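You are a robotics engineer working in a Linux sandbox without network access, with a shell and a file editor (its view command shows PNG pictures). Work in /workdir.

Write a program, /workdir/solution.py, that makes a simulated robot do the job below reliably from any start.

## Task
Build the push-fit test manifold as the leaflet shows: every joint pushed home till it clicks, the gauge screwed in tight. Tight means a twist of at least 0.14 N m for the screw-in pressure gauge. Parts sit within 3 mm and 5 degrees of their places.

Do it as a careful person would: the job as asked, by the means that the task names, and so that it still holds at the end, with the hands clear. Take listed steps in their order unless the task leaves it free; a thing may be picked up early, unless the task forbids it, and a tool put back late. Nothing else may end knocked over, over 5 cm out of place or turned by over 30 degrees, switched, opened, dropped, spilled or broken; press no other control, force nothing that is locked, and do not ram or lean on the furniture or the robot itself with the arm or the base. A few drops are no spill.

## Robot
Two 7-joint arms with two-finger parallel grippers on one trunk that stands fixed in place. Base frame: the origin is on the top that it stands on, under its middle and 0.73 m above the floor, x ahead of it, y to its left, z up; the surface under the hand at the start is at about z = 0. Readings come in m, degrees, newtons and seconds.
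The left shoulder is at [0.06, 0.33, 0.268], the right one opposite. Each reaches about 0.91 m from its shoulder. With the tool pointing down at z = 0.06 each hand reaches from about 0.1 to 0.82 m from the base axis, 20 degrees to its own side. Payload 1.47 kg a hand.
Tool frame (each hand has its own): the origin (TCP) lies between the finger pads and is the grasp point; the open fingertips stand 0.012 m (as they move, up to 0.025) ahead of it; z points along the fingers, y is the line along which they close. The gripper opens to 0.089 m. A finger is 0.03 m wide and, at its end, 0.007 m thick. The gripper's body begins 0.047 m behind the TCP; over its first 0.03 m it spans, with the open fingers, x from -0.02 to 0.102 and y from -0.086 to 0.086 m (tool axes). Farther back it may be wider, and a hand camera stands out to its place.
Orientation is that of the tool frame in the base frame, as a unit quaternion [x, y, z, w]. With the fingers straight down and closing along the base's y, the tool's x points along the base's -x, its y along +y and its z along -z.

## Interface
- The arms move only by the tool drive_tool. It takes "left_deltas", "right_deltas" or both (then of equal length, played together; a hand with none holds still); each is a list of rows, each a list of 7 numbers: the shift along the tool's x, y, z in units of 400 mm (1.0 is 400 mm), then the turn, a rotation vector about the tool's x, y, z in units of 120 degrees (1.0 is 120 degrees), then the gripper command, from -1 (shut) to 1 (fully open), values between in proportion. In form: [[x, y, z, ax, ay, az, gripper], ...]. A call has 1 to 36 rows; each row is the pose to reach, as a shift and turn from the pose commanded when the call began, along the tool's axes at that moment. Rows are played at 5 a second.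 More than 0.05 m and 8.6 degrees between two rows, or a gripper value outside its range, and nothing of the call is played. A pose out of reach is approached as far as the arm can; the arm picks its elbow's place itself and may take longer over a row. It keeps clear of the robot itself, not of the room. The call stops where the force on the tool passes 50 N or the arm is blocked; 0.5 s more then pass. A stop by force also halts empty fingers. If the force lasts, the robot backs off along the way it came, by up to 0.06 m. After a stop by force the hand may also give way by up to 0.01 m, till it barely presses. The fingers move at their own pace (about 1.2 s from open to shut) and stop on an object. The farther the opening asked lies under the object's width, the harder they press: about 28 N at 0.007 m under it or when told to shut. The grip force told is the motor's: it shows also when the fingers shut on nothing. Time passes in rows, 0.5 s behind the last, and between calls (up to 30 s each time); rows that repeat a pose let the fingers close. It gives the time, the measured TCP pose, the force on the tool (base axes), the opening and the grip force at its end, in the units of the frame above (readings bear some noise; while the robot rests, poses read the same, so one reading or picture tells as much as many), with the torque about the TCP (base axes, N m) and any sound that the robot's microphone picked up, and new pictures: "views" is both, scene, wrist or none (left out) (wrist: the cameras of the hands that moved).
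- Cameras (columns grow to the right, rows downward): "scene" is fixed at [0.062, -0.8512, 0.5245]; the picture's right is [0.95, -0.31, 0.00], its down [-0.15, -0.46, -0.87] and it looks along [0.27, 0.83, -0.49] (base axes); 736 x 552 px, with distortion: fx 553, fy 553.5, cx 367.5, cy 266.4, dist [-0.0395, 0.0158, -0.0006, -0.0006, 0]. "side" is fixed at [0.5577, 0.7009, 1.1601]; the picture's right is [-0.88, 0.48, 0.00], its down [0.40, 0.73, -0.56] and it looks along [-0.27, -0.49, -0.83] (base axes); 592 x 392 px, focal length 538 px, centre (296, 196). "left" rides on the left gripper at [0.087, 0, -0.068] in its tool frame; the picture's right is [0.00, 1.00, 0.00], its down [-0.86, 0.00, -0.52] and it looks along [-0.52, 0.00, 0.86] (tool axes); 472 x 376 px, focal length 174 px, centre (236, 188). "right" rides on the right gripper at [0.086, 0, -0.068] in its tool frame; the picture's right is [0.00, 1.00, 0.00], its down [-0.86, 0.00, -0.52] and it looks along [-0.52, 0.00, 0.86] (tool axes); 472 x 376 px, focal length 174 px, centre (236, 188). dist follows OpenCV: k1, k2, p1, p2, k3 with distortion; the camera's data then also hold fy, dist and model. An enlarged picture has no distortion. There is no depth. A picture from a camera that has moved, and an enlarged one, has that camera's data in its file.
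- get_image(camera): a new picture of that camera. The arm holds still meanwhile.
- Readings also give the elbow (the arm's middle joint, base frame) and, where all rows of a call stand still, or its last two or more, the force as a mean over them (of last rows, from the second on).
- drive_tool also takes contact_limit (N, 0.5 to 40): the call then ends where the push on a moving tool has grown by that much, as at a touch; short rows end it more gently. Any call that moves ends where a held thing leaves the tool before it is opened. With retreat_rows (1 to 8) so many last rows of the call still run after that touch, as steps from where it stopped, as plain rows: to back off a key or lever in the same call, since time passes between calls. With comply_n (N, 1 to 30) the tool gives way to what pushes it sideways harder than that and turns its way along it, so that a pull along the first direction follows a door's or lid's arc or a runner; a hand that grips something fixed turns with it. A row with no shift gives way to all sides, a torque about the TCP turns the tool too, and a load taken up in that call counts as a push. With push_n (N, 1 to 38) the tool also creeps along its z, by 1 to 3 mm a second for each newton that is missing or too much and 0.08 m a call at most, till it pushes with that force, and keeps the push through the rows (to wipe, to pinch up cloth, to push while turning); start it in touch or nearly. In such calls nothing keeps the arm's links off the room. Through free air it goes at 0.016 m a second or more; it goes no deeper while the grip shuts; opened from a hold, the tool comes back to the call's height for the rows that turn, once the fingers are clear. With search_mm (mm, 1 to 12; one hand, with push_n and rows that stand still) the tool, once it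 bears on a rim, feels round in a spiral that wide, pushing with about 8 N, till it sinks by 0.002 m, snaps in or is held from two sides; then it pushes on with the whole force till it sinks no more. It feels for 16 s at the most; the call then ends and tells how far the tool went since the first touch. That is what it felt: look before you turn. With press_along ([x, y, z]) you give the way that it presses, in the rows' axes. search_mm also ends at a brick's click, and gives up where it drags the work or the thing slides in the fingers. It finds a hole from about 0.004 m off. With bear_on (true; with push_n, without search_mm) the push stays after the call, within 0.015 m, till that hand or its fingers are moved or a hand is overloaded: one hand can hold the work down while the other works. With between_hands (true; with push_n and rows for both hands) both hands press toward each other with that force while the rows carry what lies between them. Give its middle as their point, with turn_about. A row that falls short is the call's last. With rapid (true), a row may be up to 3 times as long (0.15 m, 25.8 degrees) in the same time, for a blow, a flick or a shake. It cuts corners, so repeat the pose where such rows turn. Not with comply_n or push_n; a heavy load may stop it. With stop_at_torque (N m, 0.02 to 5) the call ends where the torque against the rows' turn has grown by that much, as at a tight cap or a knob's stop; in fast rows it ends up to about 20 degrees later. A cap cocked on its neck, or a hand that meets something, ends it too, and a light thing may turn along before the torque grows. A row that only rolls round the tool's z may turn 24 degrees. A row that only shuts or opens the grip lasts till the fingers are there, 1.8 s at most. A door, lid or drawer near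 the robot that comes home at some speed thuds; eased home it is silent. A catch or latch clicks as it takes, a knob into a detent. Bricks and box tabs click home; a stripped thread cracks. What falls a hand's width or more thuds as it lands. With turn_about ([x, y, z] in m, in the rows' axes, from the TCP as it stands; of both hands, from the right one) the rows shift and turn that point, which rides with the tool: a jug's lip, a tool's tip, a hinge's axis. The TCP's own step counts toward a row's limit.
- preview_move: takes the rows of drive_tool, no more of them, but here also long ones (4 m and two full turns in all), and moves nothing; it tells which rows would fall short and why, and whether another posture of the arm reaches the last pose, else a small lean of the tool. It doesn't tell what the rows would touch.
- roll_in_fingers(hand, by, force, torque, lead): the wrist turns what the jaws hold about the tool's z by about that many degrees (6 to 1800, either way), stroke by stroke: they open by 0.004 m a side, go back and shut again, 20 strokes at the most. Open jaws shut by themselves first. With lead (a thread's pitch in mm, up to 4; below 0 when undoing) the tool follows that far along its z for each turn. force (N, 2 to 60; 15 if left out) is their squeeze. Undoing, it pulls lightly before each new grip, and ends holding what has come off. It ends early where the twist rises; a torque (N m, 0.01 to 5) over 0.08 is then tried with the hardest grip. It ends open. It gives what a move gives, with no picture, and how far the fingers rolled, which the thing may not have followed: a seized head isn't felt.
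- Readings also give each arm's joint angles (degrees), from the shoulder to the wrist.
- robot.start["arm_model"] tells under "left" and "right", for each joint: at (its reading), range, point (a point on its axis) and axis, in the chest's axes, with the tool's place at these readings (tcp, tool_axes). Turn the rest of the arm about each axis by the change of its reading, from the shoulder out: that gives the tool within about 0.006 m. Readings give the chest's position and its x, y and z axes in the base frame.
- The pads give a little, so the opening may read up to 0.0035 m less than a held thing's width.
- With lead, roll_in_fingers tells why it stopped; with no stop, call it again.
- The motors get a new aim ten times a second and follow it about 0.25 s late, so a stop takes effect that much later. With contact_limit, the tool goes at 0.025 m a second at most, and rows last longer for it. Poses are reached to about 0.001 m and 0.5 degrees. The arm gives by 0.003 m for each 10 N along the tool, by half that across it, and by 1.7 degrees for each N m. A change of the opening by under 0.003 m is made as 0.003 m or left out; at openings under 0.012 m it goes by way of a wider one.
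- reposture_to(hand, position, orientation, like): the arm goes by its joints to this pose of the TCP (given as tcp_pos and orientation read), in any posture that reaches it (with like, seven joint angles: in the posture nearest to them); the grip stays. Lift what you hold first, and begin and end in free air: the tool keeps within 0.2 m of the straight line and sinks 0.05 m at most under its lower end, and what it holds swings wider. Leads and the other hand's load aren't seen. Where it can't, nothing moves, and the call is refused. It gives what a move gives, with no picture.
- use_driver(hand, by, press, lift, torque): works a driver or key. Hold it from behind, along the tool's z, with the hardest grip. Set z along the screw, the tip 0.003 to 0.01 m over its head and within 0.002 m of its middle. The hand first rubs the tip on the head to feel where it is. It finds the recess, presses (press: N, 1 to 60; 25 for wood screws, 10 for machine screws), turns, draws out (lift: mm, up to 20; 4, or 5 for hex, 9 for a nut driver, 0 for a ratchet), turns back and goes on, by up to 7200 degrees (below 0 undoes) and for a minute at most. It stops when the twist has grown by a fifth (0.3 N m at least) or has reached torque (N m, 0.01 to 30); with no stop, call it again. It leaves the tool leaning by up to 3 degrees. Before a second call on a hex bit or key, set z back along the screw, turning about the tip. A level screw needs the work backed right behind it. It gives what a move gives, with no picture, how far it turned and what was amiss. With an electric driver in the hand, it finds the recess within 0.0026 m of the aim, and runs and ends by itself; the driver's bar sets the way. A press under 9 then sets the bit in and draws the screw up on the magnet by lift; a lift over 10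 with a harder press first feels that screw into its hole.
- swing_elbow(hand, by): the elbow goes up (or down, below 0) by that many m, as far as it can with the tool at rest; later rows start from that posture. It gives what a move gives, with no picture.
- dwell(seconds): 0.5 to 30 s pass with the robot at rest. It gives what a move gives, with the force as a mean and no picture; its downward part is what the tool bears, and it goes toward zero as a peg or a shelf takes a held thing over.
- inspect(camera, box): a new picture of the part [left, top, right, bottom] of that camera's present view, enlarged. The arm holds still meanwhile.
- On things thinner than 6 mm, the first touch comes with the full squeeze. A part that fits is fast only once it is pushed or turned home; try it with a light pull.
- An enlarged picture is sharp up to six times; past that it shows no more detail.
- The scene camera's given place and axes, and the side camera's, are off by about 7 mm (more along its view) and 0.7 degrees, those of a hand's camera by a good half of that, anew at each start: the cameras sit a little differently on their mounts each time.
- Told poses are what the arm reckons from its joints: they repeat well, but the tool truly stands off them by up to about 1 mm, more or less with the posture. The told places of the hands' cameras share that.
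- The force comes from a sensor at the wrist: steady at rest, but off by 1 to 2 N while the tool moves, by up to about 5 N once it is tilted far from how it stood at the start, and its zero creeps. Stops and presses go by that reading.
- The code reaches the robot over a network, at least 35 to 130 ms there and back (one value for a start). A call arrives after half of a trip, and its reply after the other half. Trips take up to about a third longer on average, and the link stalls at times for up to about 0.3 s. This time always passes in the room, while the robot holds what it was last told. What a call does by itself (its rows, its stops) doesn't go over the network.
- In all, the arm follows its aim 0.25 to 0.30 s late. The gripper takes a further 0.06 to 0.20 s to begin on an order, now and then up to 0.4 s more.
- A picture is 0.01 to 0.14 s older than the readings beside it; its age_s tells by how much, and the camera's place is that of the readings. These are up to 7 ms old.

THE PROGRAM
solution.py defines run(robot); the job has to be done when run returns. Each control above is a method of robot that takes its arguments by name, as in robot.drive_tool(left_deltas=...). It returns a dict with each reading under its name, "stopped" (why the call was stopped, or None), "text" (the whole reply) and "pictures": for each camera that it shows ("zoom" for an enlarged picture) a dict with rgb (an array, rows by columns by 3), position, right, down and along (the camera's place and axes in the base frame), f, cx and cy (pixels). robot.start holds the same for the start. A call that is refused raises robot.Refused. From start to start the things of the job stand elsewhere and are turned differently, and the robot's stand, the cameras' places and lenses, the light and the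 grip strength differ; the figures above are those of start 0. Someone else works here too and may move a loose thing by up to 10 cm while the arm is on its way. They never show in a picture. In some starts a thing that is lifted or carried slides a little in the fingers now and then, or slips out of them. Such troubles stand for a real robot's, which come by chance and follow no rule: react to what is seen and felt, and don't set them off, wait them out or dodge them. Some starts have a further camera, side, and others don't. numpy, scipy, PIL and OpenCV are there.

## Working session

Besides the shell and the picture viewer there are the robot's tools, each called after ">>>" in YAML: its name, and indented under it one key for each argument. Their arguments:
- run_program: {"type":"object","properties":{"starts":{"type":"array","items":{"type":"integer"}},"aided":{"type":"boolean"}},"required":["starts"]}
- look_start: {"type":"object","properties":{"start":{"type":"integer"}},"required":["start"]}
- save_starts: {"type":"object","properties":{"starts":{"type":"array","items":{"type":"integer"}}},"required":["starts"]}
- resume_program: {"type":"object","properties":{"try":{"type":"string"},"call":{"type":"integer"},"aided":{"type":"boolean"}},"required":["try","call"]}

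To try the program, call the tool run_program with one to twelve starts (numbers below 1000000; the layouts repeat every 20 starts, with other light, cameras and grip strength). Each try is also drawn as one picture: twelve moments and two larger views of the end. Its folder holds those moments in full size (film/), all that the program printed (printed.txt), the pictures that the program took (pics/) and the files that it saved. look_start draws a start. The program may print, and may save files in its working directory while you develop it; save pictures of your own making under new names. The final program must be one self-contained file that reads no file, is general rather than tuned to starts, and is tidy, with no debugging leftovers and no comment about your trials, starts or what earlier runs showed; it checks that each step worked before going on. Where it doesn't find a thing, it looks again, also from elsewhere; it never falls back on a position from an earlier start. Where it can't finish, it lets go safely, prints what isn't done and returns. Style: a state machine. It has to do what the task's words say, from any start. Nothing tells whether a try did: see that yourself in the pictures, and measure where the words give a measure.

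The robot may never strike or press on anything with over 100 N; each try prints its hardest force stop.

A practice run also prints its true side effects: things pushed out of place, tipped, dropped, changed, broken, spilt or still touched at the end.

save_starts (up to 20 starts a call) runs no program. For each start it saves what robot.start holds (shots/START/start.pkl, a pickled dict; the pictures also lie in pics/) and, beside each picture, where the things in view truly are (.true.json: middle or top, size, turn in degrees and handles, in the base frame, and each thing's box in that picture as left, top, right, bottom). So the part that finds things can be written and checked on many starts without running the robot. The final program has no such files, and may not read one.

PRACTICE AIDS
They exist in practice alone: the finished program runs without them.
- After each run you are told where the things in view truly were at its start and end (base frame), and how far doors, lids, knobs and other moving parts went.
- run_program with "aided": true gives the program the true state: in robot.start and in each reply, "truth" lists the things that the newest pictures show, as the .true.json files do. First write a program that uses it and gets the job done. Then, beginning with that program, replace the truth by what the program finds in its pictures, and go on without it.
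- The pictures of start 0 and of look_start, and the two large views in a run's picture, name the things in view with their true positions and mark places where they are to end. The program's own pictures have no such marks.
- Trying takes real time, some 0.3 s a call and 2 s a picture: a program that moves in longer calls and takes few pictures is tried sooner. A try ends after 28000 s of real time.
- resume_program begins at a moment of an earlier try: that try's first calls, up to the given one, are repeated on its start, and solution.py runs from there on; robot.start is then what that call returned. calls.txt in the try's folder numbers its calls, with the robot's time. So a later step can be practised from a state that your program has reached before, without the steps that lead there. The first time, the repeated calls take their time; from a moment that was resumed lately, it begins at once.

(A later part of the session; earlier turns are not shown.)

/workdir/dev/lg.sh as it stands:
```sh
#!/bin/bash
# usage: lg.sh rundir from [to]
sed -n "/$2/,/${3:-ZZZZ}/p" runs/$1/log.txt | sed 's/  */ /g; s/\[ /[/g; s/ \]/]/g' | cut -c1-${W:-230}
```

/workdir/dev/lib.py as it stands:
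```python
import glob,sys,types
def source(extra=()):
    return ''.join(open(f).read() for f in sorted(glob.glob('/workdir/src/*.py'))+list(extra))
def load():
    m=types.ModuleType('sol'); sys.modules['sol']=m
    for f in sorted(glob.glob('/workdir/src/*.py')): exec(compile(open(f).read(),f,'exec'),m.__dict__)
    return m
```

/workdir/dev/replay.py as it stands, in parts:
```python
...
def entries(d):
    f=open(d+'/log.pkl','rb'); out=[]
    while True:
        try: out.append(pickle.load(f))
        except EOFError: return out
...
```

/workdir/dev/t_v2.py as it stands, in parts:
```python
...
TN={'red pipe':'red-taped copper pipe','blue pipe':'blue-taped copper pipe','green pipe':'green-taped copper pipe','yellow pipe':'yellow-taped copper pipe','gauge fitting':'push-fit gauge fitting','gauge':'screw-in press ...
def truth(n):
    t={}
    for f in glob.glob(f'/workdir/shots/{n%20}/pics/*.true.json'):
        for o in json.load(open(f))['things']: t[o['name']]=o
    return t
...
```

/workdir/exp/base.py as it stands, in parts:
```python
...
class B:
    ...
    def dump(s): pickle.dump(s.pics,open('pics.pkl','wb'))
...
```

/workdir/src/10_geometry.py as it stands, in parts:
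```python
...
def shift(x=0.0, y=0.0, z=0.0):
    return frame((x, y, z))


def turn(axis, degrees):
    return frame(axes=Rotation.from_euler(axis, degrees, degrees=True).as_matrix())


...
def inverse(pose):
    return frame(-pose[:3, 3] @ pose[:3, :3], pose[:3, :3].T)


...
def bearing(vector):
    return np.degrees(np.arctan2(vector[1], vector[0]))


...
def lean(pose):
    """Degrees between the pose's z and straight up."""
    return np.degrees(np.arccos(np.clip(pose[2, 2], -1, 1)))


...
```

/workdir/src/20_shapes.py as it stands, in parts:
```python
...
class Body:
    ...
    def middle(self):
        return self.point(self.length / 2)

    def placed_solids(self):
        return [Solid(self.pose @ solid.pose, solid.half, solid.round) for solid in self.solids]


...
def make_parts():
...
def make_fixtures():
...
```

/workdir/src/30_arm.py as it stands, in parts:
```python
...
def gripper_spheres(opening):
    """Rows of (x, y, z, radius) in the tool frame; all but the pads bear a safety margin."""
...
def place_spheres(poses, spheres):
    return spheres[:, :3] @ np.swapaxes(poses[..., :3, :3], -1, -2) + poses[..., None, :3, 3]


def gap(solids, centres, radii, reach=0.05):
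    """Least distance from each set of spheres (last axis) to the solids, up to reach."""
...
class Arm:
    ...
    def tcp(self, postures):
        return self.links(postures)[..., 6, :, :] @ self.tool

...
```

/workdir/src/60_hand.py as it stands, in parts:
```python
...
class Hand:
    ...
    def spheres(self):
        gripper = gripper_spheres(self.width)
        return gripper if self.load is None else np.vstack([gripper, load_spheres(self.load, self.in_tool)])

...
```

>>> run_program:
  starts: [60,61,62,63,64,65]

```text
start 60: the program ran to its end; ended at 130 s after 63 calls; force stops 0; side effects: none; picture: runs/014_start60/film.png
truly, at the start (base frame, m): red-taped copper pipe middle [0.345, 0.385, 0.07], turned -90.0 degrees; blue-taped copper pipe middle [0.345, 0.325, 0.043], turned -90.0 degrees; green-taped copper pipe middle [0.265, 0.385, 0.055], turned -90.0 degrees; push-fit gauge fitting middle [0.376, -0.017, 0.013], turned -160.0 degrees; screw-in pressure gauge middle [0.425, -0.101, 0.022], turned -178.0 degrees; push-fit relief valve middle [0.221, -0.437, 0.012], turned -83.0 degrees; push-fit shut-off valve middle [0.388, -0.221, 0.016], turned 93.0 degrees; yellow-taped copper pipe middle [0.384, 0.142, 0.008], turned -45.0 degrees; push-fit stop end middle [0.091, -0.231, 0.016], turned -59.0 degrees; leaflet middle [0.551, 0.174, 0.133], turned -84.0 degrees
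truly, at the end (base frame, m): red-taped copper pipe middle [0.345, 0.385, 0.07], turned -90.0 degrees; blue-taped copper pipe middle [0.345, 0.325, 0.043], turned -90.0 degrees; green-taped copper pipe middle [0.265, 0.385, 0.055], turned -90.0 degrees; push-fit gauge fitting middle [0.376, -0.017, 0.013], turned -160.0 degrees; screw-in pressure gauge middle [0.425, -0.101, 0.022], turned -178.0 degrees; push-fit relief valve middle [0.221, -0.437, 0.012], turned -83.0 degrees; push-fit shut-off valve middle [0.388, -0.221, 0.016], turned 93.0 degrees; yellow-taped copper pipe middle [0.384, 0.142, 0.008], turned -45.0 degrees; push-fit stop end middle [0.091, -0.231, 0.016], turned -59.0 degrees
missing [] clock 130.0

start 61: the program ran to its end; ended at 127 s after 60 calls; force stops 0; side effects: none; picture: runs/014_start61/film.png
truly, at the start (base frame, m): red-taped copper pipe middle [0.395, 0.335, 0.07], turned -90.0 degrees; blue-taped copper pipe middle [0.395, 0.275, 0.043], turned -90.0 degrees; green-taped copper pipe middle [0.315, 0.335, 0.055], turned -90.0 degrees; push-fit gauge fitting middle [0.387, -0.06, 0.013], turned 164.0 degrees; screw-in pressure gauge middle [0.375, 0.019, 0.022], turned -140.0 degrees; push-fit relief valve middle [0.222, -0.113, 0.012], turned -163.0 degrees; push-fit shut-off valve middle [0.239, -0.395, 0.011], turned -160.0 degrees; yellow-taped copper pipe middle [0.428, 0.401, 0.008], turned 100.0 degrees; push-fit stop end middle [0.439, -0.145, 0.016], turned -35.0 degrees; leaflet middle [0.624, 0.0, 0.133], turned -90.0 degrees
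truly, at the end (base frame, m): red-taped copper pipe middle [0.395, 0.335, 0.07], turned -90.0 degrees; blue-taped copper pipe middle [0.395, 0.275, 0.043], turned -90.0 degrees; green-taped copper pipe middle [0.315, 0.335, 0.055], turned -90.0 degrees; push-fit gauge fitting middle [0.387, -0.06, 0.013], turned 164.0 degrees; screw-in pressure gauge middle [0.375, 0.019, 0.022], turned -140.0 degrees; push-fit relief valve middle [0.222, -0.113, 0.012], turned -163.0 degrees; push-fit shut-off valve middle [0.239, -0.395, 0.011], turned -160.0 degrees; yellow-taped copper pipe middle [0.428, 0.401, 0.008], turned 100.0 degrees; push-fit stop end middle [0.439, -0.145, 0.016], turned -35.0 degrees; leaflet middle [0.624, 0.0, 0.133], turned -90.0 degrees
missing [] clock 126.6

start 62: the program ran to its end; ended at 127 s after 66 calls; force stops 0; side effects: none; picture: runs/014_start62/film.png
truly, at the start (base frame, m): red-taped copper pipe middle [0.345, 0.335, 0.07], turned -90.0 degrees; blue-taped copper pipe middle [0.345, 0.275, 0.043], turned -90.0 degrees; green-taped copper pipe middle [0.265, 0.335, 0.055], turned -90.0 degrees; push-fit gauge fitting middle [0.353, -0.096, 0.013], turned 163.0 degrees; screw-in pressure gauge middle [0.369, -0.359, 0.027], turned 166.0 degrees; push-fit relief valve middle [0.425, -0.417, 0.012], turned 54.0 degrees; push-fit shut-off valve middle [0.376, 0.026, 0.011], turned -177.0 degrees; yellow-taped copper pipe middle [0.183, 0.168, 0.008], turned 142.0 degrees; push-fit stop end middle [0.174, -0.248, 0.016], turned -56.0 degrees; leaflet middle [0.57, 0.015, 0.133], turned -89.0 degrees
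truly, at the end (base frame, m): red-taped copper pipe middle [0.345, 0.335, 0.07], turned -90.0 degrees; blue-taped copper pipe middle [0.345, 0.275, 0.043], turned -90.0 degrees; green-taped copper pipe middle [0.265, 0.335, 0.055], turned -90.0 degrees; push-fit gauge fitting middle [0.353, -0.096, 0.013], turned 163.0 degrees; screw-in pressure gauge middle [0.369, -0.359, 0.027], turned 166.0 degrees; push-fit relief valve middle [0.425, -0.417, 0.012], turned 54.0 degrees; push-fit shut-off valve middle [0.376, 0.026, 0.011], turned -177.0 degrees; yellow-taped copper pipe middle [0.183, 0.168, 0.008], turned 142.0 degrees; push-fit stop end middle [0.174, -0.248, 0.016], turned -56.0 degrees; leaflet middle [0.57, 0.015, 0.133], turned -89.0 degrees
missing [] clock 126.5

start 63: the program ran to its end; ended at 144 s after 62 calls; force stops 0; side effects: none; picture: runs/014_start63/film.png
truly, at the start (base frame, m): red-taped copper pipe middle [0.295, 0.335, 0.07], turned -90.0 degrees; blue-taped copper pipe middle [0.295, 0.275, 0.043], turned -90.0 degrees; green-taped copper pipe middle [0.215, 0.335, 0.055], turned -90.0 degrees; push-fit gauge fitting middle [0.159, -0.278, 0.013], turned 168.0 degrees; screw-in pressure gauge middle [0.348, -0.11, 0.022], turned 70.0 degrees; push-fit relief valve middle [0.138, -0.065, 0.012], turned 152.0 degrees; push-fit shut-off valve middle [0.207, -0.378, 0.016], turned -113.0 degrees; yellow-taped copper pipe middle [0.209, 0.415, 0.008], turned -63.0 degrees; push-fit stop end middle [0.277, -0.108, 0.016], turned 163.0 degrees; leaflet middle [0.524, 0.0, 0.133], turned -90.0 degrees
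truly, at the end (base frame, m): red-taped copper pipe middle [0.295, 0.335, 0.07], turned -90.0 degrees; blue-taped copper pipe middle [0.295, 0.275, 0.043], turned -90.0 degrees; green-taped copper pipe middle [0.215, 0.335, 0.055], turned -90.0 degrees; push-fit gauge fitting middle [0.159, -0.278, 0.013], turned 168.0 degrees; screw-in pressure gauge middle [0.348, -0.11, 0.022], turned 70.0 degrees; push-fit relief valve middle [0.138, -0.065, 0.012], turned 152.0 degrees; push-fit shut-off valve middle [0.207, -0.378, 0.016], turned -113.0 degrees; yellow-taped copper pipe middle [0.209, 0.415, 0.008], turned -63.0 degrees; push-fit stop end middle [0.277, -0.108, 0.016], turned 163.0 degrees; leaflet middle [0.524, 0.0, 0.133], turned -90.0 degrees
missing [] clock 143.4

start 64: the program ran to its end; ended at 124 s after 59 calls; force stops 0; side effects: none; picture: runs/014_start64/film.png
truly, at the start (base frame, m): red-taped copper pipe middle [0.295, 0.335, 0.07], turned -90.0 degrees; blue-taped copper pipe middle [0.295, 0.275, 0.043], turned -90.0 degrees; green-taped copper pipe middle [0.215, 0.335, 0.055], turned -90.0 degrees; push-fit gauge fitting middle [0.2, -0.415, 0.018], turned 69.0 degrees; screw-in pressure gauge middle [0.38, -0.278, 0.022], turned -77.0 degrees; push-fit relief valve middle [0.4, -0.385, 0.012], turned -72.0 degrees; push-fit shut-off valve middle [0.3, 0.111, 0.011], turned 35.0 degrees; yellow-taped copper pipe middle [0.445, 0.281, 0.008], turned -149.0 degrees; push-fit stop end middle [0.124, -0.07, 0.016], turned 111.0 degrees; leaflet middle [0.518, 0.003, 0.133], turned -90.0 degrees
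truly, at the end (base frame, m): red-taped copper pipe middle [0.295, 0.335, 0.07], turned -90.0 degrees; blue-taped copper pipe middle [0.295, 0.275, 0.043], turned -90.0 degrees; green-taped copper pipe middle [0.215, 0.335, 0.055], turned -90.0 degrees; push-fit gauge fitting middle [0.2, -0.415, 0.018], turned 69.0 degrees; screw-in pressure gauge middle [0.38, -0.278, 0.022], turned -77.0 degrees; push-fit relief valve middle [0.4, -0.385, 0.012], turned -72.0 degrees; push-fit shut-off valve middle [0.3, 0.111, 0.011], turned 35.0 degrees; yellow-taped copper pipe middle [0.445, 0.281, 0.008], turned -149.0 degrees; push-fit stop end middle [0.124, -0.07, 0.016], turned 111.0 degrees; leaflet middle [0.518, 0.003, 0.133], turned -90.0 degrees
missing [] clock 124.1

start 65: the program ran to its end; ended at 143 s after 63 calls; force stops 0; side effects: none; picture: runs/014_start65/film.png
truly, at the start (base frame, m): red-taped copper pipe middle [0.395, 0.335, 0.07], turned -90.0 degrees; blue-taped copper pipe middle [0.395, 0.275, 0.043], turned -90.0 degrees; green-taped copper pipe middle [0.315, 0.335, 0.055], turned -90.0 degrees; push-fit gauge fitting middle [0.228, -0.463, 0.013], turned -123.0 degrees; screw-in pressure gauge middle [0.516, -0.377, 0.022], turned -139.0 degrees; push-fit relief valve middle [0.476, -0.07, 0.012], turned -16.0 degrees; push-fit shut-off valve middle [0.197, -0.111, 0.011], turned -143.0 degrees; yellow-taped copper pipe middle [0.24, 0.135, 0.008], turned -144.0 degrees; push-fit stop end middle [0.404, 0.034, 0.016], turned -173.0 degrees; leaflet middle [0.628, -0.031, 0.133], turned -90.0 degrees
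truly, at the end (base frame, m): red-taped copper pipe middle [0.395, 0.335, 0.07], turned -90.0 degrees; blue-taped copper pipe middle [0.395, 0.275, 0.043], turned -90.0 degrees; green-taped copper pipe middle [0.315, 0.335, 0.055], turned -90.0 degrees; push-fit gauge fitting middle [0.228, -0.463, 0.013], turned -123.0 degrees; screw-in pressure gauge middle [0.516, -0.377, 0.022], turned -139.0 degrees; push-fit relief valve middle [0.476, -0.07, 0.012], turned -16.0 degrees; push-fit shut-off valve middle [0.197, -0.111, 0.011], turned -143.0 degrees; yellow-taped copper pipe middle [0.24, 0.135, 0.008], turned -144.0 degrees; push-fit stop end middle [0.404, 0.034, 0.016], turned -173.0 degrees; leaflet middle [0.628, -0.031, 0.133], turned -90.0 degrees
missing [] clock 142.8
```

>>> run_program:
  starts: [68,70,71,72,73,75,76,77,79]

```text
start 68: the program ran to its end; ended at 129 s after 71 calls; force stops 0; side effects: none; picture: runs/015_start68/film.png
truly, at the start (base frame, m): red-taped copper pipe middle [0.345, 0.385, 0.07], turned -90.0 degrees; blue-taped copper pipe middle [0.345, 0.325, 0.043], turned -90.0 degrees; green-taped copper pipe middle [0.265, 0.385, 0.055], turned -90.0 degrees; push-fit gauge fitting middle [0.156, -0.04, 0.013], turned 113.0 degrees; screw-in pressure gauge middle [0.301, -0.264, 0.027], turned -30.0 degrees; push-fit relief valve middle [0.185, -0.248, 0.012], turned -18.0 degrees; push-fit shut-off valve middle [0.171, 0.049, 0.011], turned 140.0 degrees; yellow-taped copper pipe middle [0.384, 0.149, 0.008], turned -177.0 degrees; push-fit stop end middle [0.438, -0.185, 0.016], turned -174.0 degrees; leaflet middle [0.573, 0.047, 0.133], turned -88.0 degrees
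truly, at the end (base frame, m): red-taped copper pipe middle [0.345, 0.385, 0.07], turned -90.0 degrees; blue-taped copper pipe middle [0.345, 0.325, 0.043], turned -90.0 degrees; green-taped copper pipe middle [0.265, 0.385, 0.055], turned -90.0 degrees; push-fit gauge fitting middle [0.156, -0.04, 0.013], turned 113.0 degrees; screw-in pressure gauge middle [0.301, -0.264, 0.027], turned -30.0 degrees; push-fit relief valve middle [0.185, -0.248, 0.012], turned -18.0 degrees; push-fit shut-off valve middle [0.171, 0.049, 0.011], turned 140.0 degrees; yellow-taped copper pipe middle [0.384, 0.149, 0.008], turned -177.0 degrees; push-fit stop end middle [0.438, -0.185, 0.016], turned -174.0 degrees; leaflet middle [0.573, 0.047, 0.133], turned -88.0 degrees
relief valve no way to get the hand there
missing [] clock 128.9

start 70: the program ran to its end; ended at 145 s after 64 calls; force stops 0; side effects: none; picture: runs/015_start70/film.png
truly, at the start (base frame, m): red-taped copper pipe middle [0.395, 0.435, 0.07], turned -90.0 degrees; blue-taped copper pipe middle [0.395, 0.375, 0.043], turned -90.0 degrees; green-taped copper pipe middle [0.315, 0.435, 0.055], turned -90.0 degrees; push-fit gauge fitting middle [0.486, -0.173, 0.013], turned 118.0 degrees; screw-in pressure gauge middle [0.216, -0.097, 0.022], turned 29.0 degrees; push-fit relief valve middle [0.569, -0.244, 0.012], turned -109.0 degrees; push-fit shut-off valve middle [0.363, -0.359, 0.014], turned -30.0 degrees; yellow-taped copper pipe middle [0.214, 0.415, 0.008], turned 153.0 degrees; push-fit stop end middle [0.342, -0.229, 0.021], turned -101.0 degrees; leaflet middle [0.565, 0.209, 0.133], turned -79.0 degrees
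truly, at the end (base frame, m): red-taped copper pipe middle [0.395, 0.435, 0.07], turned -90.0 degrees; blue-taped copper pipe middle [0.395, 0.375, 0.043], turned -90.0 degrees; green-taped copper pipe middle [0.315, 0.435, 0.055], turned -90.0 degrees; push-fit gauge fitting middle [0.486, -0.173, 0.013], turned 118.0 degrees; screw-in pressure gauge middle [0.216, -0.097, 0.022], turned 29.0 degrees; push-fit relief valve middle [0.569, -0.244, 0.012], turned -109.0 degrees; push-fit shut-off valve middle [0.363, -0.359, 0.014], turned -30.0 degrees; yellow-taped copper pipe middle [0.214, 0.415, 0.008], turned 153.0 degrees; push-fit stop end middle [0.342, -0.229, 0.021], turned -101.0 degrees
missing [] clock 144.4

start 71: the program ran to its end; ended at 122 s after 56 calls; force stops 0; side effects: none; picture: runs/015_start71/film.png
truly, at the start (base frame, m): red-taped copper pipe middle [0.295, 0.335, 0.07], turned -90.0 degrees; blue-taped copper pipe middle [0.295, 0.275, 0.043], turned -90.0 degrees; green-taped copper pipe middle [0.215, 0.335, 0.055], turned -90.0 degrees; push-fit gauge fitting middle [0.266, -0.334, 0.018], turned 36.0 degrees; screw-in pressure gauge middle [0.293, -0.145, 0.022], turned 46.0 degrees; push-fit relief valve middle [0.035, -0.164, 0.012], turned -167.0 degrees; push-fit shut-off valve middle [0.331, 0.154, 0.011], turned 73.0 degrees; yellow-taped copper pipe middle [0.3, 0.419, 0.008], turned 141.0 degrees; push-fit stop end middle [0.134, -0.067, 0.016], turned 14.0 degrees; leaflet middle [0.465, 0.074, 0.133], turned -91.0 degrees
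truly, at the end (base frame, m): red-taped copper pipe middle [0.295, 0.335, 0.07], turned -90.0 degrees; blue-taped copper pipe middle [0.295, 0.275, 0.043], turned -90.0 degrees; green-taped copper pipe middle [0.215, 0.335, 0.055], turned -90.0 degrees; push-fit gauge fitting middle [0.266, -0.334, 0.018], turned 36.0 degrees; screw-in pressure gauge middle [0.293, -0.145, 0.022], turned 46.0 degrees; push-fit relief valve middle [0.035, -0.164, 0.012], turned -167.0 degrees; push-fit shut-off valve middle [0.331, 0.154, 0.011], turned 73.0 degrees; yellow-taped copper pipe middle [0.3, 0.419, 0.008], turned 141.0 degrees; push-fit stop end middle [0.134, -0.067, 0.016], turned 14.0 degrees; leaflet middle [0.465, 0.074, 0.133], turned -91.0 degrees
missing [] clock 122.3

start 72: the program ran to its end; ended at 132 s after 62 calls; force stops 0; side effects: none; picture: runs/015_start72/film.png
truly, at the start (base frame, m): red-taped copper pipe middle [0.295, 0.435, 0.07], turned -90.0 degrees; blue-taped copper pipe middle [0.295, 0.375, 0.043], turned -90.0 degrees; green-taped copper pipe middle [0.215, 0.435, 0.055], turned -90.0 degrees; push-fit gauge fitting middle [0.156, -0.094, 0.013], turned -92.0 degrees; screw-in pressure gauge middle [0.036, -0.186, 0.022], turned -167.0 degrees; push-fit relief valve middle [0.331, -0.297, 0.018], turned 131.0 degrees; push-fit shut-off valve middle [0.214, -0.195, 0.019], turned 114.0 degrees; yellow-taped copper pipe middle [0.275, 0.166, 0.008], turned -13.0 degrees; push-fit stop end middle [0.192, -0.269, 0.021], turned 43.0 degrees; leaflet middle [0.524, 0.1, 0.133], turned -90.0 degrees
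truly, at the end (base frame, m): red-taped copper pipe middle [0.295, 0.435, 0.07], turned -90.0 degrees; blue-taped copper pipe middle [0.295, 0.375, 0.043], turned -90.0 degrees; green-taped copper pipe middle [0.215, 0.435, 0.055], turned -90.0 degrees; push-fit gauge fitting middle [0.156, -0.094, 0.013], turned -92.0 degrees; screw-in pressure gauge middle [0.036, -0.186, 0.022], turned -167.0 degrees; push-fit relief valve middle [0.331, -0.297, 0.018], turned 131.0 degrees; push-fit shut-off valve middle [0.214, -0.195, 0.019], turned 114.0 degrees; yellow-taped copper pipe middle [0.275, 0.166, 0.008], turned -13.0 degrees; push-fit stop end middle [0.192, -0.269, 0.021], turned 43.0 degrees
missing [] clock 132.2

start 73: the program ran to its end; ended at 135 s after 61 calls; force stops 0; side effects: none; picture: runs/015_start73/film.png
truly, at the start (base frame, m): red-taped copper pipe middle [0.395, 0.385, 0.07], turned -90.0 degrees; blue-taped copper pipe middle [0.395, 0.325, 0.043], turned -90.0 degrees; green-taped copper pipe middle [0.315, 0.385, 0.055], turned -90.0 degrees; push-fit gauge fitting middle [0.596, -0.255, 0.013], turned -17.0 degrees; screw-in pressure gauge middle [0.216, -0.304, 0.022], turned -48.0 degrees; push-fit relief valve middle [0.45, -0.017, 0.013], turned 23.0 degrees; push-fit shut-off valve middle [0.303, -0.156, 0.015], turned 83.0 degrees; yellow-taped copper pipe middle [0.397, 0.115, 0.008], turned 18.0 degrees; push-fit stop end middle [0.47, -0.109, 0.016], turned 148.0 degrees; leaflet middle [0.628, 0.005, 0.133], turned -90.0 degrees
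truly, at the end (base frame, m): red-taped copper pipe middle [0.395, 0.385, 0.07], turned -90.0 degrees; blue-taped copper pipe middle [0.395, 0.325, 0.043], turned -90.0 degrees; green-taped copper pipe middle [0.315, 0.385, 0.055], turned -90.0 degrees; push-fit gauge fitting middle [0.596, -0.255, 0.013], turned -17.0 degrees; screw-in pressure gauge middle [0.216, -0.304, 0.022], turned -48.0 degrees; push-fit relief valve middle [0.45, -0.017, 0.013], turned 23.0 degrees; push-fit shut-off valve middle [0.303, -0.156, 0.015], turned 83.0 degrees; yellow-taped copper pipe middle [0.397, 0.115, 0.008], turned 18.0 degrees; push-fit stop end middle [0.47, -0.109, 0.016], turned 148.0 degrees; leaflet middle [0.628, 0.005, 0.133], turned -90.0 degrees
missing [] clock 135.2

start 75: the program ran to its end; ended at 136 s after 76 calls; force stops 0; side effects: none; picture: runs/015_start75/film.png
truly, at the start (base frame, m): red-taped copper pipe middle [0.395, 0.435, 0.07], turned -90.0 degrees; blue-taped copper pipe middle [0.395, 0.375, 0.043], turned -90.0 degrees; green-taped copper pipe middle [0.315, 0.435, 0.055], turned -90.0 degrees; push-fit gauge fitting middle [0.18, -0.236, 0.013], turned 171.0 degrees; screw-in pressure gauge middle [0.501, -0.239, 0.022], turned 14.0 degrees; push-fit relief valve middle [0.296, -0.24, 0.018], turned -92.0 degrees; push-fit shut-off valve middle [0.488, -0.313, 0.011], turned 123.0 degrees; yellow-taped copper pipe middle [0.428, 0.193, 0.008], turned -58.0 degrees; push-fit stop end middle [0.177, -0.298, 0.016], turned -110.0 degrees; leaflet middle [0.604, 0.022, 0.133], turned -92.0 degrees
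truly, at the end (base frame, m): red-taped copper pipe middle [0.395, 0.435, 0.07], turned -90.0 degrees; blue-taped copper pipe middle [0.395, 0.375, 0.043], turned -90.0 degrees; green-taped copper pipe middle [0.315, 0.435, 0.055], turned -90.0 degrees; push-fit gauge fitting middle [0.18, -0.236, 0.013], turned 171.0 degrees; screw-in pressure gauge middle [0.501, -0.239, 0.022], turned 14.0 degrees; push-fit relief valve middle [0.296, -0.24, 0.018], turned -92.0 degrees; push-fit shut-off valve middle [0.488, -0.313, 0.011], turned 123.0 degrees; yellow-taped copper pipe middle [0.428, 0.193, 0.008], turned -58.0 degrees; push-fit stop end middle [0.177, -0.298, 0.016], turned -110.0 degrees; leaflet middle [0.604, 0.022, 0.133], turned -92.0 degrees
gauge fitting no way to get the hand there
missing [] clock 136.2

start 76: the program ran to its end; ended at 290 s after 149 calls; force stops 0; side effects: none; picture: runs/015_start76/film.png
truly, at the start (base frame, m): red-taped copper pipe middle [0.295, 0.335, 0.07], turned -90.0 degrees; blue-taped copper pipe middle [0.295, 0.275, 0.043], turned -90.0 degrees; green-taped copper pipe middle [0.215, 0.335, 0.055], turned -90.0 degrees; push-fit gauge fitting middle [0.142, -0.159, 0.013], turned 134.0 degrees; screw-in pressure gauge middle [0.274, -0.141, 0.022], turned 19.0 degrees; push-fit relief valve middle [0.248, -0.284, 0.018], turned 22.0 degrees; push-fit shut-off valve middle [0.419, -0.244, 0.011], turned -142.0 degrees; yellow-taped copper pipe middle [0.233, 0.474, 0.008], turned 139.0 degrees; push-fit stop end middle [0.268, -0.358, 0.021], turned -180.0 degrees; leaflet middle [0.492, 0.06, 0.133], turned -92.0 degrees
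truly, at the end (base frame, m): red-taped copper pipe middle [0.295, 0.335, 0.07], turned -90.0 degrees; blue-taped copper pipe middle [0.295, 0.275, 0.043], turned -90.0 degrees; green-taped copper pipe middle [0.215, 0.335, 0.055], turned -90.0 degrees; push-fit gauge fitting middle [0.142, -0.159, 0.013], turned 134.0 degrees; screw-in pressure gauge middle [0.274, -0.141, 0.022], turned 19.0 degrees; push-fit relief valve middle [0.248, -0.284, 0.018], turned 22.0 degrees; push-fit shut-off valve middle [0.419, -0.244, 0.011], turned -142.0 degrees; yellow-taped copper pipe middle [0.233, 0.474, 0.008], turned 139.0 degrees; push-fit stop end middle [0.268, -0.358, 0.021], turned -180.0 degrees
missing ['relief valve'] clock 290.3

start 77: the program ran to its end; ended at 132 s after 62 calls; force stops 0; side effects: none; picture: runs/015_start77/film.png
truly, at the start (base frame, m): red-taped copper pipe middle [0.395, 0.435, 0.07], turned -90.0 degrees; blue-taped copper pipe middle [0.395, 0.375, 0.043], turned -90.0 degrees; green-taped copper pipe middle [0.315, 0.435, 0.055], turned -90.0 degrees; push-fit gauge fitting middle [0.374, -0.365, 0.013], turned -18.0 degrees; screw-in pressure gauge middle [0.207, -0.138, 0.022], turned 42.0 degrees; push-fit relief valve middle [0.295, -0.206, 0.016], turned 90.0 degrees; push-fit shut-off valve middle [0.284, -0.341, 0.015], turned -103.0 degrees; yellow-taped copper pipe middle [0.424, 0.521, 0.008], turned -105.0 degrees; push-fit stop end middle [0.397, 0.066, 0.016], turned -145.0 degrees; leaflet middle [0.578, 0.2, 0.133], turned -83.0 degrees
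truly, at the end (base frame, m): red-taped copper pipe middle [0.395, 0.435, 0.07], turned -90.0 degrees; blue-taped copper pipe middle [0.395, 0.375, 0.043], turned -90.0 degrees; green-taped copper pipe middle [0.315, 0.435, 0.055], turned -90.0 degrees; push-fit gauge fitting middle [0.374, -0.365, 0.013], turned -18.0 degrees; screw-in pressure gauge middle [0.207, -0.138, 0.022], turned 42.0 degrees; push-fit relief valve middle [0.295, -0.206, 0.016], turned 90.0 degrees; push-fit shut-off valve middle [0.284, -0.341, 0.015], turned -103.0 degrees; yellow-taped copper pipe middle [0.424, 0.521, 0.008], turned -105.0 degrees; push-fit stop end middle [0.397, 0.066, 0.016], turned -145.0 degrees; leaflet middle [0.583, 0.203, 0.133], turned -84.0 degrees
missing [] clock 131.6

start 79: the program ran to its end; ended at 137 s after 61 calls; force stops 0; side effects: none; picture: runs/015_start79/film.png
truly, at the start (base frame, m): red-taped copper pipe middle [0.395, 0.385, 0.07], turned -90.0 degrees; blue-taped copper pipe middle [0.395, 0.325, 0.043], turned -90.0 degrees; green-taped copper pipe middle [0.315, 0.385, 0.055], turned -90.0 degrees; push-fit gauge fitting middle [0.513, -0.206, 0.013], turned 100.0 degrees; screw-in pressure gauge middle [0.131, 0.04, 0.022], turned -74.0 degrees; push-fit relief valve middle [0.557, -0.127, 0.012], turned -67.0 degrees; push-fit shut-off valve middle [0.336, -0.182, 0.016], turned 163.0 degrees; yellow-taped copper pipe middle [0.377, 0.124, 0.008], turned -115.0 degrees; push-fit stop end middle [0.365, -0.257, 0.021], turned 0.0 degrees; leaflet middle [0.587, 0.168, 0.133], turned -83.0 degrees
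truly, at the end (base frame, m): red-taped copper pipe middle [0.395, 0.385, 0.07], turned -90.0 degrees; blue-taped copper pipe middle [0.395, 0.325, 0.043], turned -90.0 degrees; green-taped copper pipe middle [0.315, 0.385, 0.055], turned -90.0 degrees; push-fit gauge fitting middle [0.513, -0.206, 0.013], turned 100.0 degrees; screw-in pressure gauge middle [0.131, 0.04, 0.022], turned -74.0 degrees; push-fit relief valve middle [0.557, -0.127, 0.012], turned -67.0 degrees; push-fit shut-off valve middle [0.336, -0.182, 0.016], turned 163.0 degrees; yellow-taped copper pipe middle [0.377, 0.124, 0.008], turned -115.0 degrees; push-fit stop end middle [0.365, -0.257, 0.021], turned 0.0 degrees; leaflet middle [0.587, 0.168, 0.133], turned -83.0 degrees
missing [] clock 137.0
```

```bash
cd /workdir && ls runs/015_start77 | head -20; cat > dev/t14.py <<'E'
from t_v2 import *
store={k%20:v for k,v in pickle.load(open('dev/poses.pkl','rb')).items()}
for d in sorted(glob.glob('runs/01[45]_start*')):
    n=int(d.split('start')[1]); P=pickle.load(open(d+'/poses.pkl','rb'))['poses']; T=truth(n); store[n%20]=P
    parts=make_parts(); out=[]
    for k,p in parts.items():
        if k not in P: out.append(k+' MISSING'); continue
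        p.pose=P[k]; e=(p.middle()-T[TN[k]]['centre'])*1000
        if np.abs(e[:2]).max()>1.6 or abs(e[2])>2 : out.append(f'{k} {np.round(e,1)} lean {lean(p.pose):.0f}')
    M=np.array(T['red-taped copper pipe']['centre'][:2])-[.08,.335]
    print(n,'M',np.round((P['manifold'][:2,3]-M)*1000,1),round(bearing(P['manifold'][:3,0]),2),'; '.join(out))
pickle.dump(store,open('dev/layouts.pkl','wb')); print(sorted(store))
E
python dev/t14.py
```

```text
calls.txt
film
film.png
log.pkl
log.txt
pics
poses.pkl
printed.txt
solution.py
60 M [1.1 0.3] -0.07 shut-off valve [ 2.8 -4.3  1.8] lean 97; stop end [ 2.3  1.3 -0.6] lean 0
61 M [0.6 0.3] 0.16 shut-off valve [5.8 2.1 2.7] lean 92
62 M [-0.6 -0.4] -0.06 shut-off valve [3.9 0.6 2.8] lean 91
63 M [-0.7  0.2] -0.02 gauge fitting [ 0.2 -0.3  2. ] lean 81; shut-off valve [1.5 4.4 2.4] lean 92
64 M [-0.4  0.5] -0.02 yellow pipe [-1.5  0.1 -2.2] lean 93; shut-off valve [-4.2 -1.  -0.7] lean 92
65 M [0.2 0.8] 0.0 red pipe [ 1.   2.2 -0.1] lean 0; green pipe [ 0.6  1.8 -0.1] lean 0; yellow pipe [ 0.5  1.9 -5.1] lean 88; gauge fitting [0.4 2.  0.8] lean 95; shut-off valve [3.9 4.  3. ] lean 91
68 M [-0.3 -0.9] -0.01 yellow pipe [-0.4 -0.4 -2.1] lean 87; shut-off valve [ 3.6 -4.1  2.5] lean 92
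70 M [ 0.8 -0. ] -0.03 green pipe [1.7 0.3 0. ] lean 0; shut-off valve [-3.9  1.6  2.9] lean 96
71 M [-0.2  0.4] -0.13 gauge fitting [ 1.   1.1 -3.7] lean 94; shut-off valve [-2.3 -4.5  2.8] lean 91
72 M [-0.1 -0.5] 0.13 yellow pipe [-1.7  0.6 -5.5] lean 88; shut-off valve [-2.4  3.5 -0.2] lean 89
73 M [0.5 0.4] 0.06 shut-off valve [-0.2 -3.4  2.1] lean 86
75 M [-0.6 -0.2] 0.02 green pipe [-1.3  2.  -0.1] lean 0; shut-off valve [ 2.  -3.1  2.5] lean 90; stop end [ 2.3  0.2 -0.6] lean 0
76 M [ 0.8 -0.6] 0.15 yellow pipe [ 1.7 -0.1  0.2] lean 99; relief valve MISSING; shut-off valve [4.3 2.  2.2] lean 90; stop end [-37.3  66.8  -0.4] lean 0
77 M [ 0.5 -0.3] -0.07 shut-off valve [1.5 4.6 3.3] lean 90
79 M [ 0.7 -0.1] 0.07 yellow pipe [ 1.3 -1.5  2.4] lean 96; shut-off valve [ 4.6 -2.4  3.7] lean 92
[0, 1, 2, 3, 4, 5, 6, 7, 8, 9, 10, 11, 12, 13, 14, 15, 16, 17, 18, 19]
```

View /workdir/runs/015_start77/film.png

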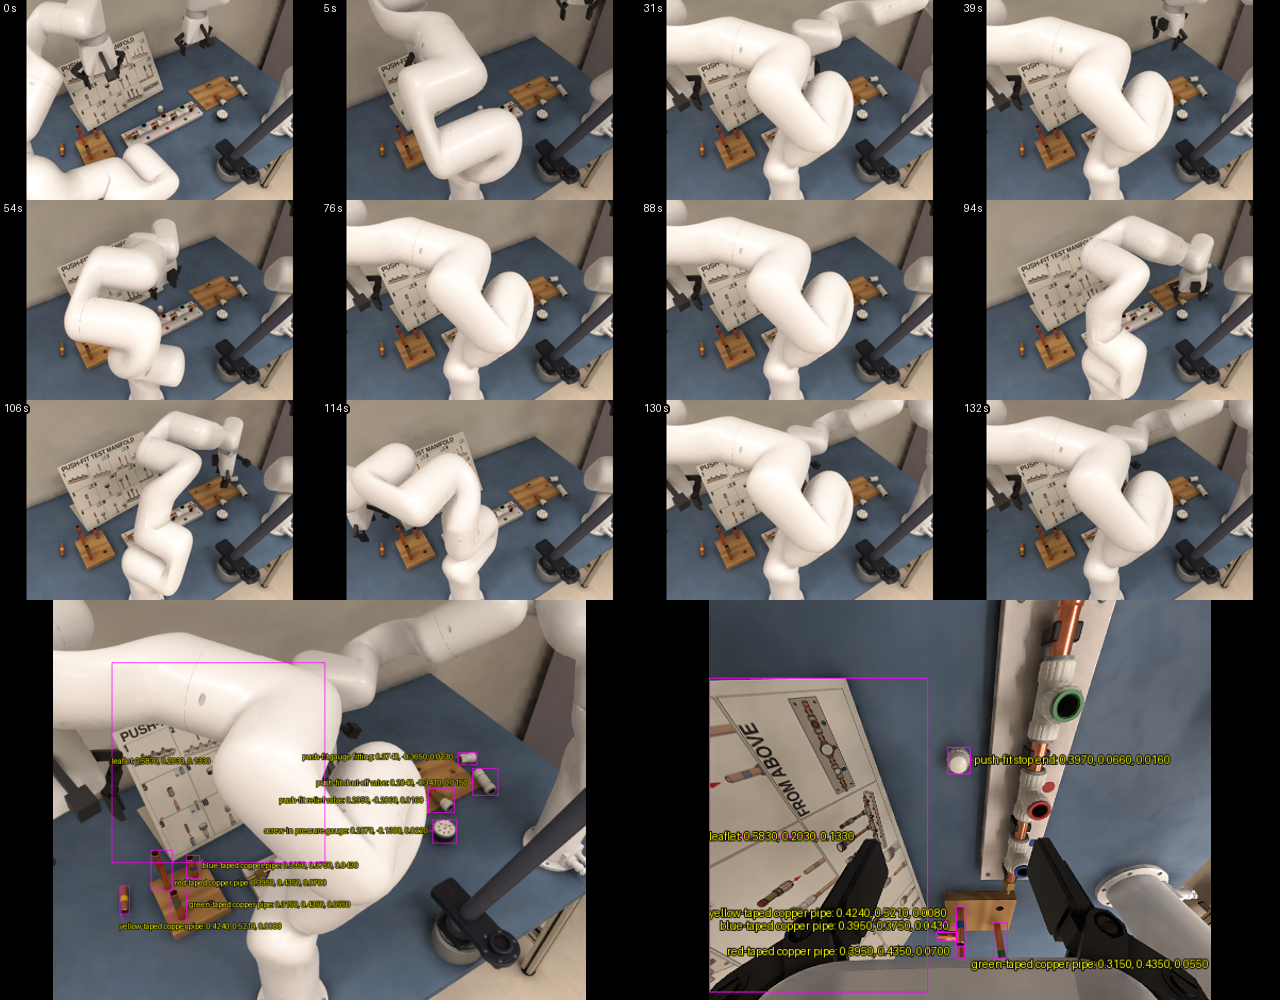

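```bash
cd /workdir && cat > dev/t15.py <<'E'
from t_v2 import *
for d in sorted(glob.glob('runs/01[45]_start*')):
    n=int(d.split('start')[1]); D=pickle.load(open(d+'/poses.pkl','rb')); P=D['poses']; T=truth(n); l=T['leaflet']
    true=shift(*l['centre'][:2])@turn('z',l['yaw']+90)@shift(-.097); e=inverse(true)@P['leaflet']
    M=np.array(T['red-taped copper pipe']['centre'][:2])-[.08,.335]
    print(n,'leaflet',np.round(e[:2,3]*1000),round(bearing(e[:3,0]),1),l['size'],'board',np.round((P['board'][:2,3]-M)*1000),round(bearing(P['board'][:3,0]),1),'rack',np.round((P['rack'][:2,3]-M)*1000),round(bearing(P['rack'][:3,0]),1),'ext',np.round((D['extent']-M).ravel()*1000))
E
python dev/t15.py; W=170 dev/lg.sh 015_start77 '' | awk '{print}' | tail -32; ls runs/015_start76/pics | head -30; cat dev/replay.py
```

```text
60 leaflet [4. 2.] 0.5 [0.42, 0.193, 0.265] board [  46. -325.] 0.0 rack [ 42. 306.] 0.0 ext [-375. -650.  445.  657.]
61 leaflet [ 4. -6.] 0.1 [0.42, 0.193, 0.265] board [  47. -325.] 0.3 rack [ 40. 306.] 0.2 ext [-376. -649.  430.  651.]
62 leaflet [ 2. -1.] 0.4 [0.42, 0.193, 0.265] board [  44. -326.] 0.1 rack [ 40. 305.] 0.0 ext [-371. -647.  429.  645.]
63 leaflet [1. 1.] 0.0 [0.42, 0.193, 0.265] board [  44. -325.] 0.1 rack [ 40. 305.] -0.0 ext [-381. -652.  435.  660.]
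64 leaflet [4. 3.] 0.2 [0.42, 0.193, 0.265] board [  45. -325.] 0.1 rack [ 40. 306.] 0.0 ext [-380. -650.  433.  657.]
65 leaflet [3. 1.] -0.2 [0.42, 0.193, 0.265] board [  46. -325.] 0.2 rack [ 41. 306.] 0.0 ext [-377. -655.  439.  657.]
68 leaflet [ 3. -0.] -0.3 [0.42, 0.193, 0.265] board [  45. -326.] 0.0 rack [ 40. 304.] 0.0 ext [-368. -650.  433.  646.]
70 leaflet [4. 2.] 0.1 [0.42, 0.193, 0.265] board [  46. -325.] -0.0 rack [ 42. 306.] 0.0 ext [-377. -651.  425.  649.]
71 leaflet [ 2. -8.] -0.3 [0.42, 0.193, 0.265] board [  44. -325.] -0.2 rack [ 41. 306.] -0.1 ext [-373. -651.  427.  649.]
72 leaflet [1. 1.] 0.3 [0.42, 0.193, 0.265] board [  46. -328.] 0.2 rack [ 40. 305.] 0.3 ext [-389. -658.  430.  659.]
73 leaflet [4. 1.] -0.4 [0.42, 0.193, 0.265] board [  46. -325.] 0.0 rack [ 41. 306.] 0.0 ext [-376. -652.  425.  648.]
75 leaflet [ 3. -1.] -0.2 [0.42, 0.193, 0.265] board [  45. -325.] 0.1 rack [ 40. 305.] -0.2 ext [-376. -645.  416.  634.]
76 leaflet [2. 1.] 0.3 [0.42, 0.193, 0.265] board [  47. -326.] 0.4 rack [ 40. 305.] 0.1 ext [-385. -667.  434.  652.]
77 leaflet [3. 2.] -0.0 [0.42, 0.193, 0.265] board [  46. -327.] -0.0 rack [ 42. 304.] 0.1 ext [-378. -662.  438.  656.]
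79 leaflet [4. 3.] -0.2 [0.42, 0.193, 0.265] board [  46. -326.] 0.1 rack [ 41. 306.] 0.2 ext [-381. -665.  432.  655.]
000_left.json
000_left.png
000_right.json
000_right.png
000_scene.json
000_scene.png
000_side.json
000_side.png
003_right.json
003_right.png
004_zoom.json
004_zoom.png
005_zoom.json
005_zoom.png
006_zoom.json
006_zoom.png
008_zoom.json
008_zoom.png
009_left.json
009_left.png
010_zoom.json
010_zoom.png
011_zoom.json
011_zoom.png
012_zoom.json
012_zoom.png
013_zoom.json
013_zoom.png
018_zoom.json
018_zoom.png
import sys,pickle,time,json,glob; sys.path.insert(0,'/workdir/dev')
from t_v2 import *
def entries(d):
    f=open(d+'/log.pkl','rb'); out=[]
    while True:
        try: out.append(pickle.load(f))
        except EOFError: return out
class Done(BaseException): pass
class Replay:
    class Refused(Exception): pass
    def __init__(s,d): s.E=entries(d); s.start=s.E[0][2]; s.k=0
    def note(s,*a): print(*a)
    def __getattr__(s,name):
        def call(**kw):
            s.k+=1
            if s.k>=len(s.E): raise Done()
            n,k,r=s.E[s.k]
            if n!=name: print('DIVERGED',s.k,n,name); raise Done()
            if isinstance(r,str): raise s.Refused(r)
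            return r
        return call
def data(n):
    d=pickle.load(open(glob.glob(f'/workdir/runs/010_start{n}')[0]+'/data.pkl','rb')); vs=[]
    for name,tone,told,corr,table,f,c,sc in d['views']:
        v=View(tone.astype(np.float32),told,Lens(corr,table=table),f,c,[Body(a,[Piece(*p) for p in ps],[],pose=po,front=fr) for a,ps,po,fr in sc]); vs.append((name,v))
    return vs,d['fix'],d['extent']sed: -e expression #1, char 0: no previous regular expression
```

```bash
cd /workdir && cat > dev/t16.py <<'E'
from replay import *
d=sys.argv[1]; E=entries(d); P=pickle.load(open(d+'/poses.pkl','rb'))['poses']; F=make_fixtures(); lf=F['leaflet']; lf.pose=P['leaflet']
st=E[0][2]; arms={s:Arm(st,s) for s in('left','right')}; q={s:np.radians(st[s+'_joint angles']) for s in arms}
for i,(n,k,r) in enumerate(E[1:],1):
    if n!='reposture_to': continue
    s=k['hand']
    if isinstance(r,str): print(i,r); continue
    q1=np.radians(r[s+'_joint angles']); way=np.linspace(q[s],q1,60); a=arms[s]; c,rad=a.spheres(way); g=gripper_spheres(.0888)
    ga=gap(lf.placed_solids(),c,rad,.2); gh=gap(lf.placed_solids(),place_spheres(a.tcp(way),g),g[:,3],.2)
    print(i,s,r['clock'],'arm %.0f hand %.0f at %d'%(ga.min()*1000,gh.min()*1000,np.minimum(ga,gh).argmin()),np.degrees(q1).round(),np.round(np.degrees(q1)-k['like']).max(),r[s+'_contact_force'],r['stopped'])
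    q[s]=q1
E
python dev/t16.py runs/015_start77
```

```text
1 right 2.0 arm 200 hand 200 at 0 [   4.  -33.   -1.  112.    7.  113. -145.] 2.0 [-0.2, 0.2, 0.3] None
2 left 4.4 arm 200 hand 200 at 0 [   3.  -33.   -1.  112.    7.  113. -146.] 2.0 [-0.3, 0.0, 0.2] None
13 left 25.8 arm 200 hand 200 at 0 [-44. -29.   1. 109.  -7. 112. 150.] 1.0 [-0.1, 0.3, -0.2] None
14 right 27.7 arm 200 hand 200 at 0 [  53.    6.    8.  109.   -1.   66. -108.] 8.0 [-0.8, -0.2, 0.0] None
17 right 31.3 arm 200 hand 200 at 0 [ 55.   6.   6. 109.  -1.  65. -19.] 6.0 [-0.5, -0.1, -0.1] None
20 right 35.0 arm 200 hand 200 at 0 [ 56.   6.   4. 109.  -0.  65.  71.] 4.0 [-0.3, -0.2, 0.0] None
23 right 38.5 arm 200 hand 200 at 0 [ 21. -26.  10. 127.   2.  73. 106.] -0.0 [0.1, -0.3, 0.2] None
24 right 40.6 arm 200 hand 200 at 0 [-38. -34.   1. 112.  -5. 115. 156.] 1.0 [-0.3, 0.1, 0.3] None
25 left 46.8 arm 200 hand 200 at 0 [  44.  -27.   -1.  142.   -1.   66. -126.] 1.0 [-0.2, 0.0, 0.0] None
28 left 50.5 arm 200 hand 200 at 0 [ 40. -27.   2. 142.   1.  66. -38.] 2.0 [0.0, 0.1, 0.4] None
31 left 54.2 arm 200 hand 200 at 0 [ 40. -27.   2. 142.   1.  66.  51.] 2.0 [0.0, 0.0, 0.1] None
34 left 75.5 arm 200 hand 200 at 0 [-43. -30.   0. 110.  -7. 112. 150.] -0.0 [0.3, 0.0, 0.0] None
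35 right 77.9 arm 200 hand 200 at 0 [ -0.  -7.   2.  98.  -1.  95. 162.] 0.0 [-0.8, -0.3, 0.4] None
36 right 80.0 arm 200 hand 118 at 34 [ 62.  29.   0.  83.  16.  46. 143.] -0.0 [-0.5, -0.8, -0.5] None
39 right 85.9 arm 200 hand 49 at 29 [  9.   8. -10.  99.  -2.  73. 148.] 2.0 [-0.9, -0.4, 0.1] None
40 right 88.4 arm 200 hand 200 at 0 [-38. -34.   1. 112.  -5. 115. 156.] 1.0 [-0.5, -0.6, 0.0] None
41 left 91.1 arm 200 hand 136 at 59 [ 11.  -9.   3. 118.  -3.  82.  99.] 1.0 [0.4, 0.1, 0.3] None
42 left 93.8 arm 200 hand 135 at 5 [ 70.   6.   4. 121.  -1.  53.  44.] 4.0 [0.2, 0.1, 0.2] None
45 left 98.2 arm 200 hand 200 at 0 [57. 20.  4. 88. 10. 47. 17.] 1.0 [0.2, 0.4, -0.1] None
46 left 99.7 arm 200 hand 200 at 0 [ 71.  52.   0.  51.  -0.  76. -19.] 1.0 [-0.2, 0.0, 0.3] None
49 left 105.7 arm 200 hand 200 at 0 [ 62.  24.   3.  97.  -1.  59. -54.] 3.0 [-0.2, 0.2, 0.5] None
52 left 111.0 arm 200 hand 198 at 44 [ 16. -11.  15. 108.   2.  45. -95.] 1.0 [0.0, -0.1, 0.3] None
53 left 113.6 arm 171 hand 25 at 42 [ -23.   -2.   -5.  134.   -0.   49. -148.] 6.0 [-0.1, -0.2, 0.2] None
56 left 122.7 arm 200 hand 107 at 0 [-44. -29.   1. 109.  -7. 112. 150.] 1.0 [0.0, 0.0, 0.3] None
57 right 125.4 arm 200 hand 200 at 0 [  8.  -9.   1. 141. -15.  60. 138.] 1.0 [-0.2, -0.5, 0.4] None
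60 right 130.1 arm 200 hand 101 at 43 [ 50.  16.   1. 109.  -0.  55. 141.] 1.0 [-0.6, -0.8, 0.6] None
```

```bash
cd /workdir && ls runs/015_start77/film; python - <<'E'
import cv2,glob,numpy as np
fs=sorted(glob.glob('runs/015_start77/film/*'))
ims=[cv2.imread(f) for f in fs]; print([i.shape for i in ims])
a=ims[0]; out=[]
for k in (7,8,9,10):
    d=cv2.absdiff(ims[k],a); out.append(np.hstack([ims[k][20:300,30:350],np.clip(d[20:300,30:350].astype(int)*3,0,255).astype(np.uint8)]))
cv2.imwrite('view/a.png',np.vstack([np.hstack(out[:2]),np.hstack(out[2:])]))
E
```

```text
00_0s.png
01_5s.png
02_31s.png
03_39s.png
04_54s.png
05_76s.png
06_88s.png
07_94s.png
08_106s.png
09_114s.png
10_130s.png
11_132s.png
[(400, 640, 3), (400, 640, 3), (400, 640, 3), (400, 640, 3), (400, 640, 3), (400, 640, 3), (400, 640, 3), (400, 640, 3), (400, 640, 3), (400, 640, 3), (400, 640, 3), (400, 640, 3)]
```

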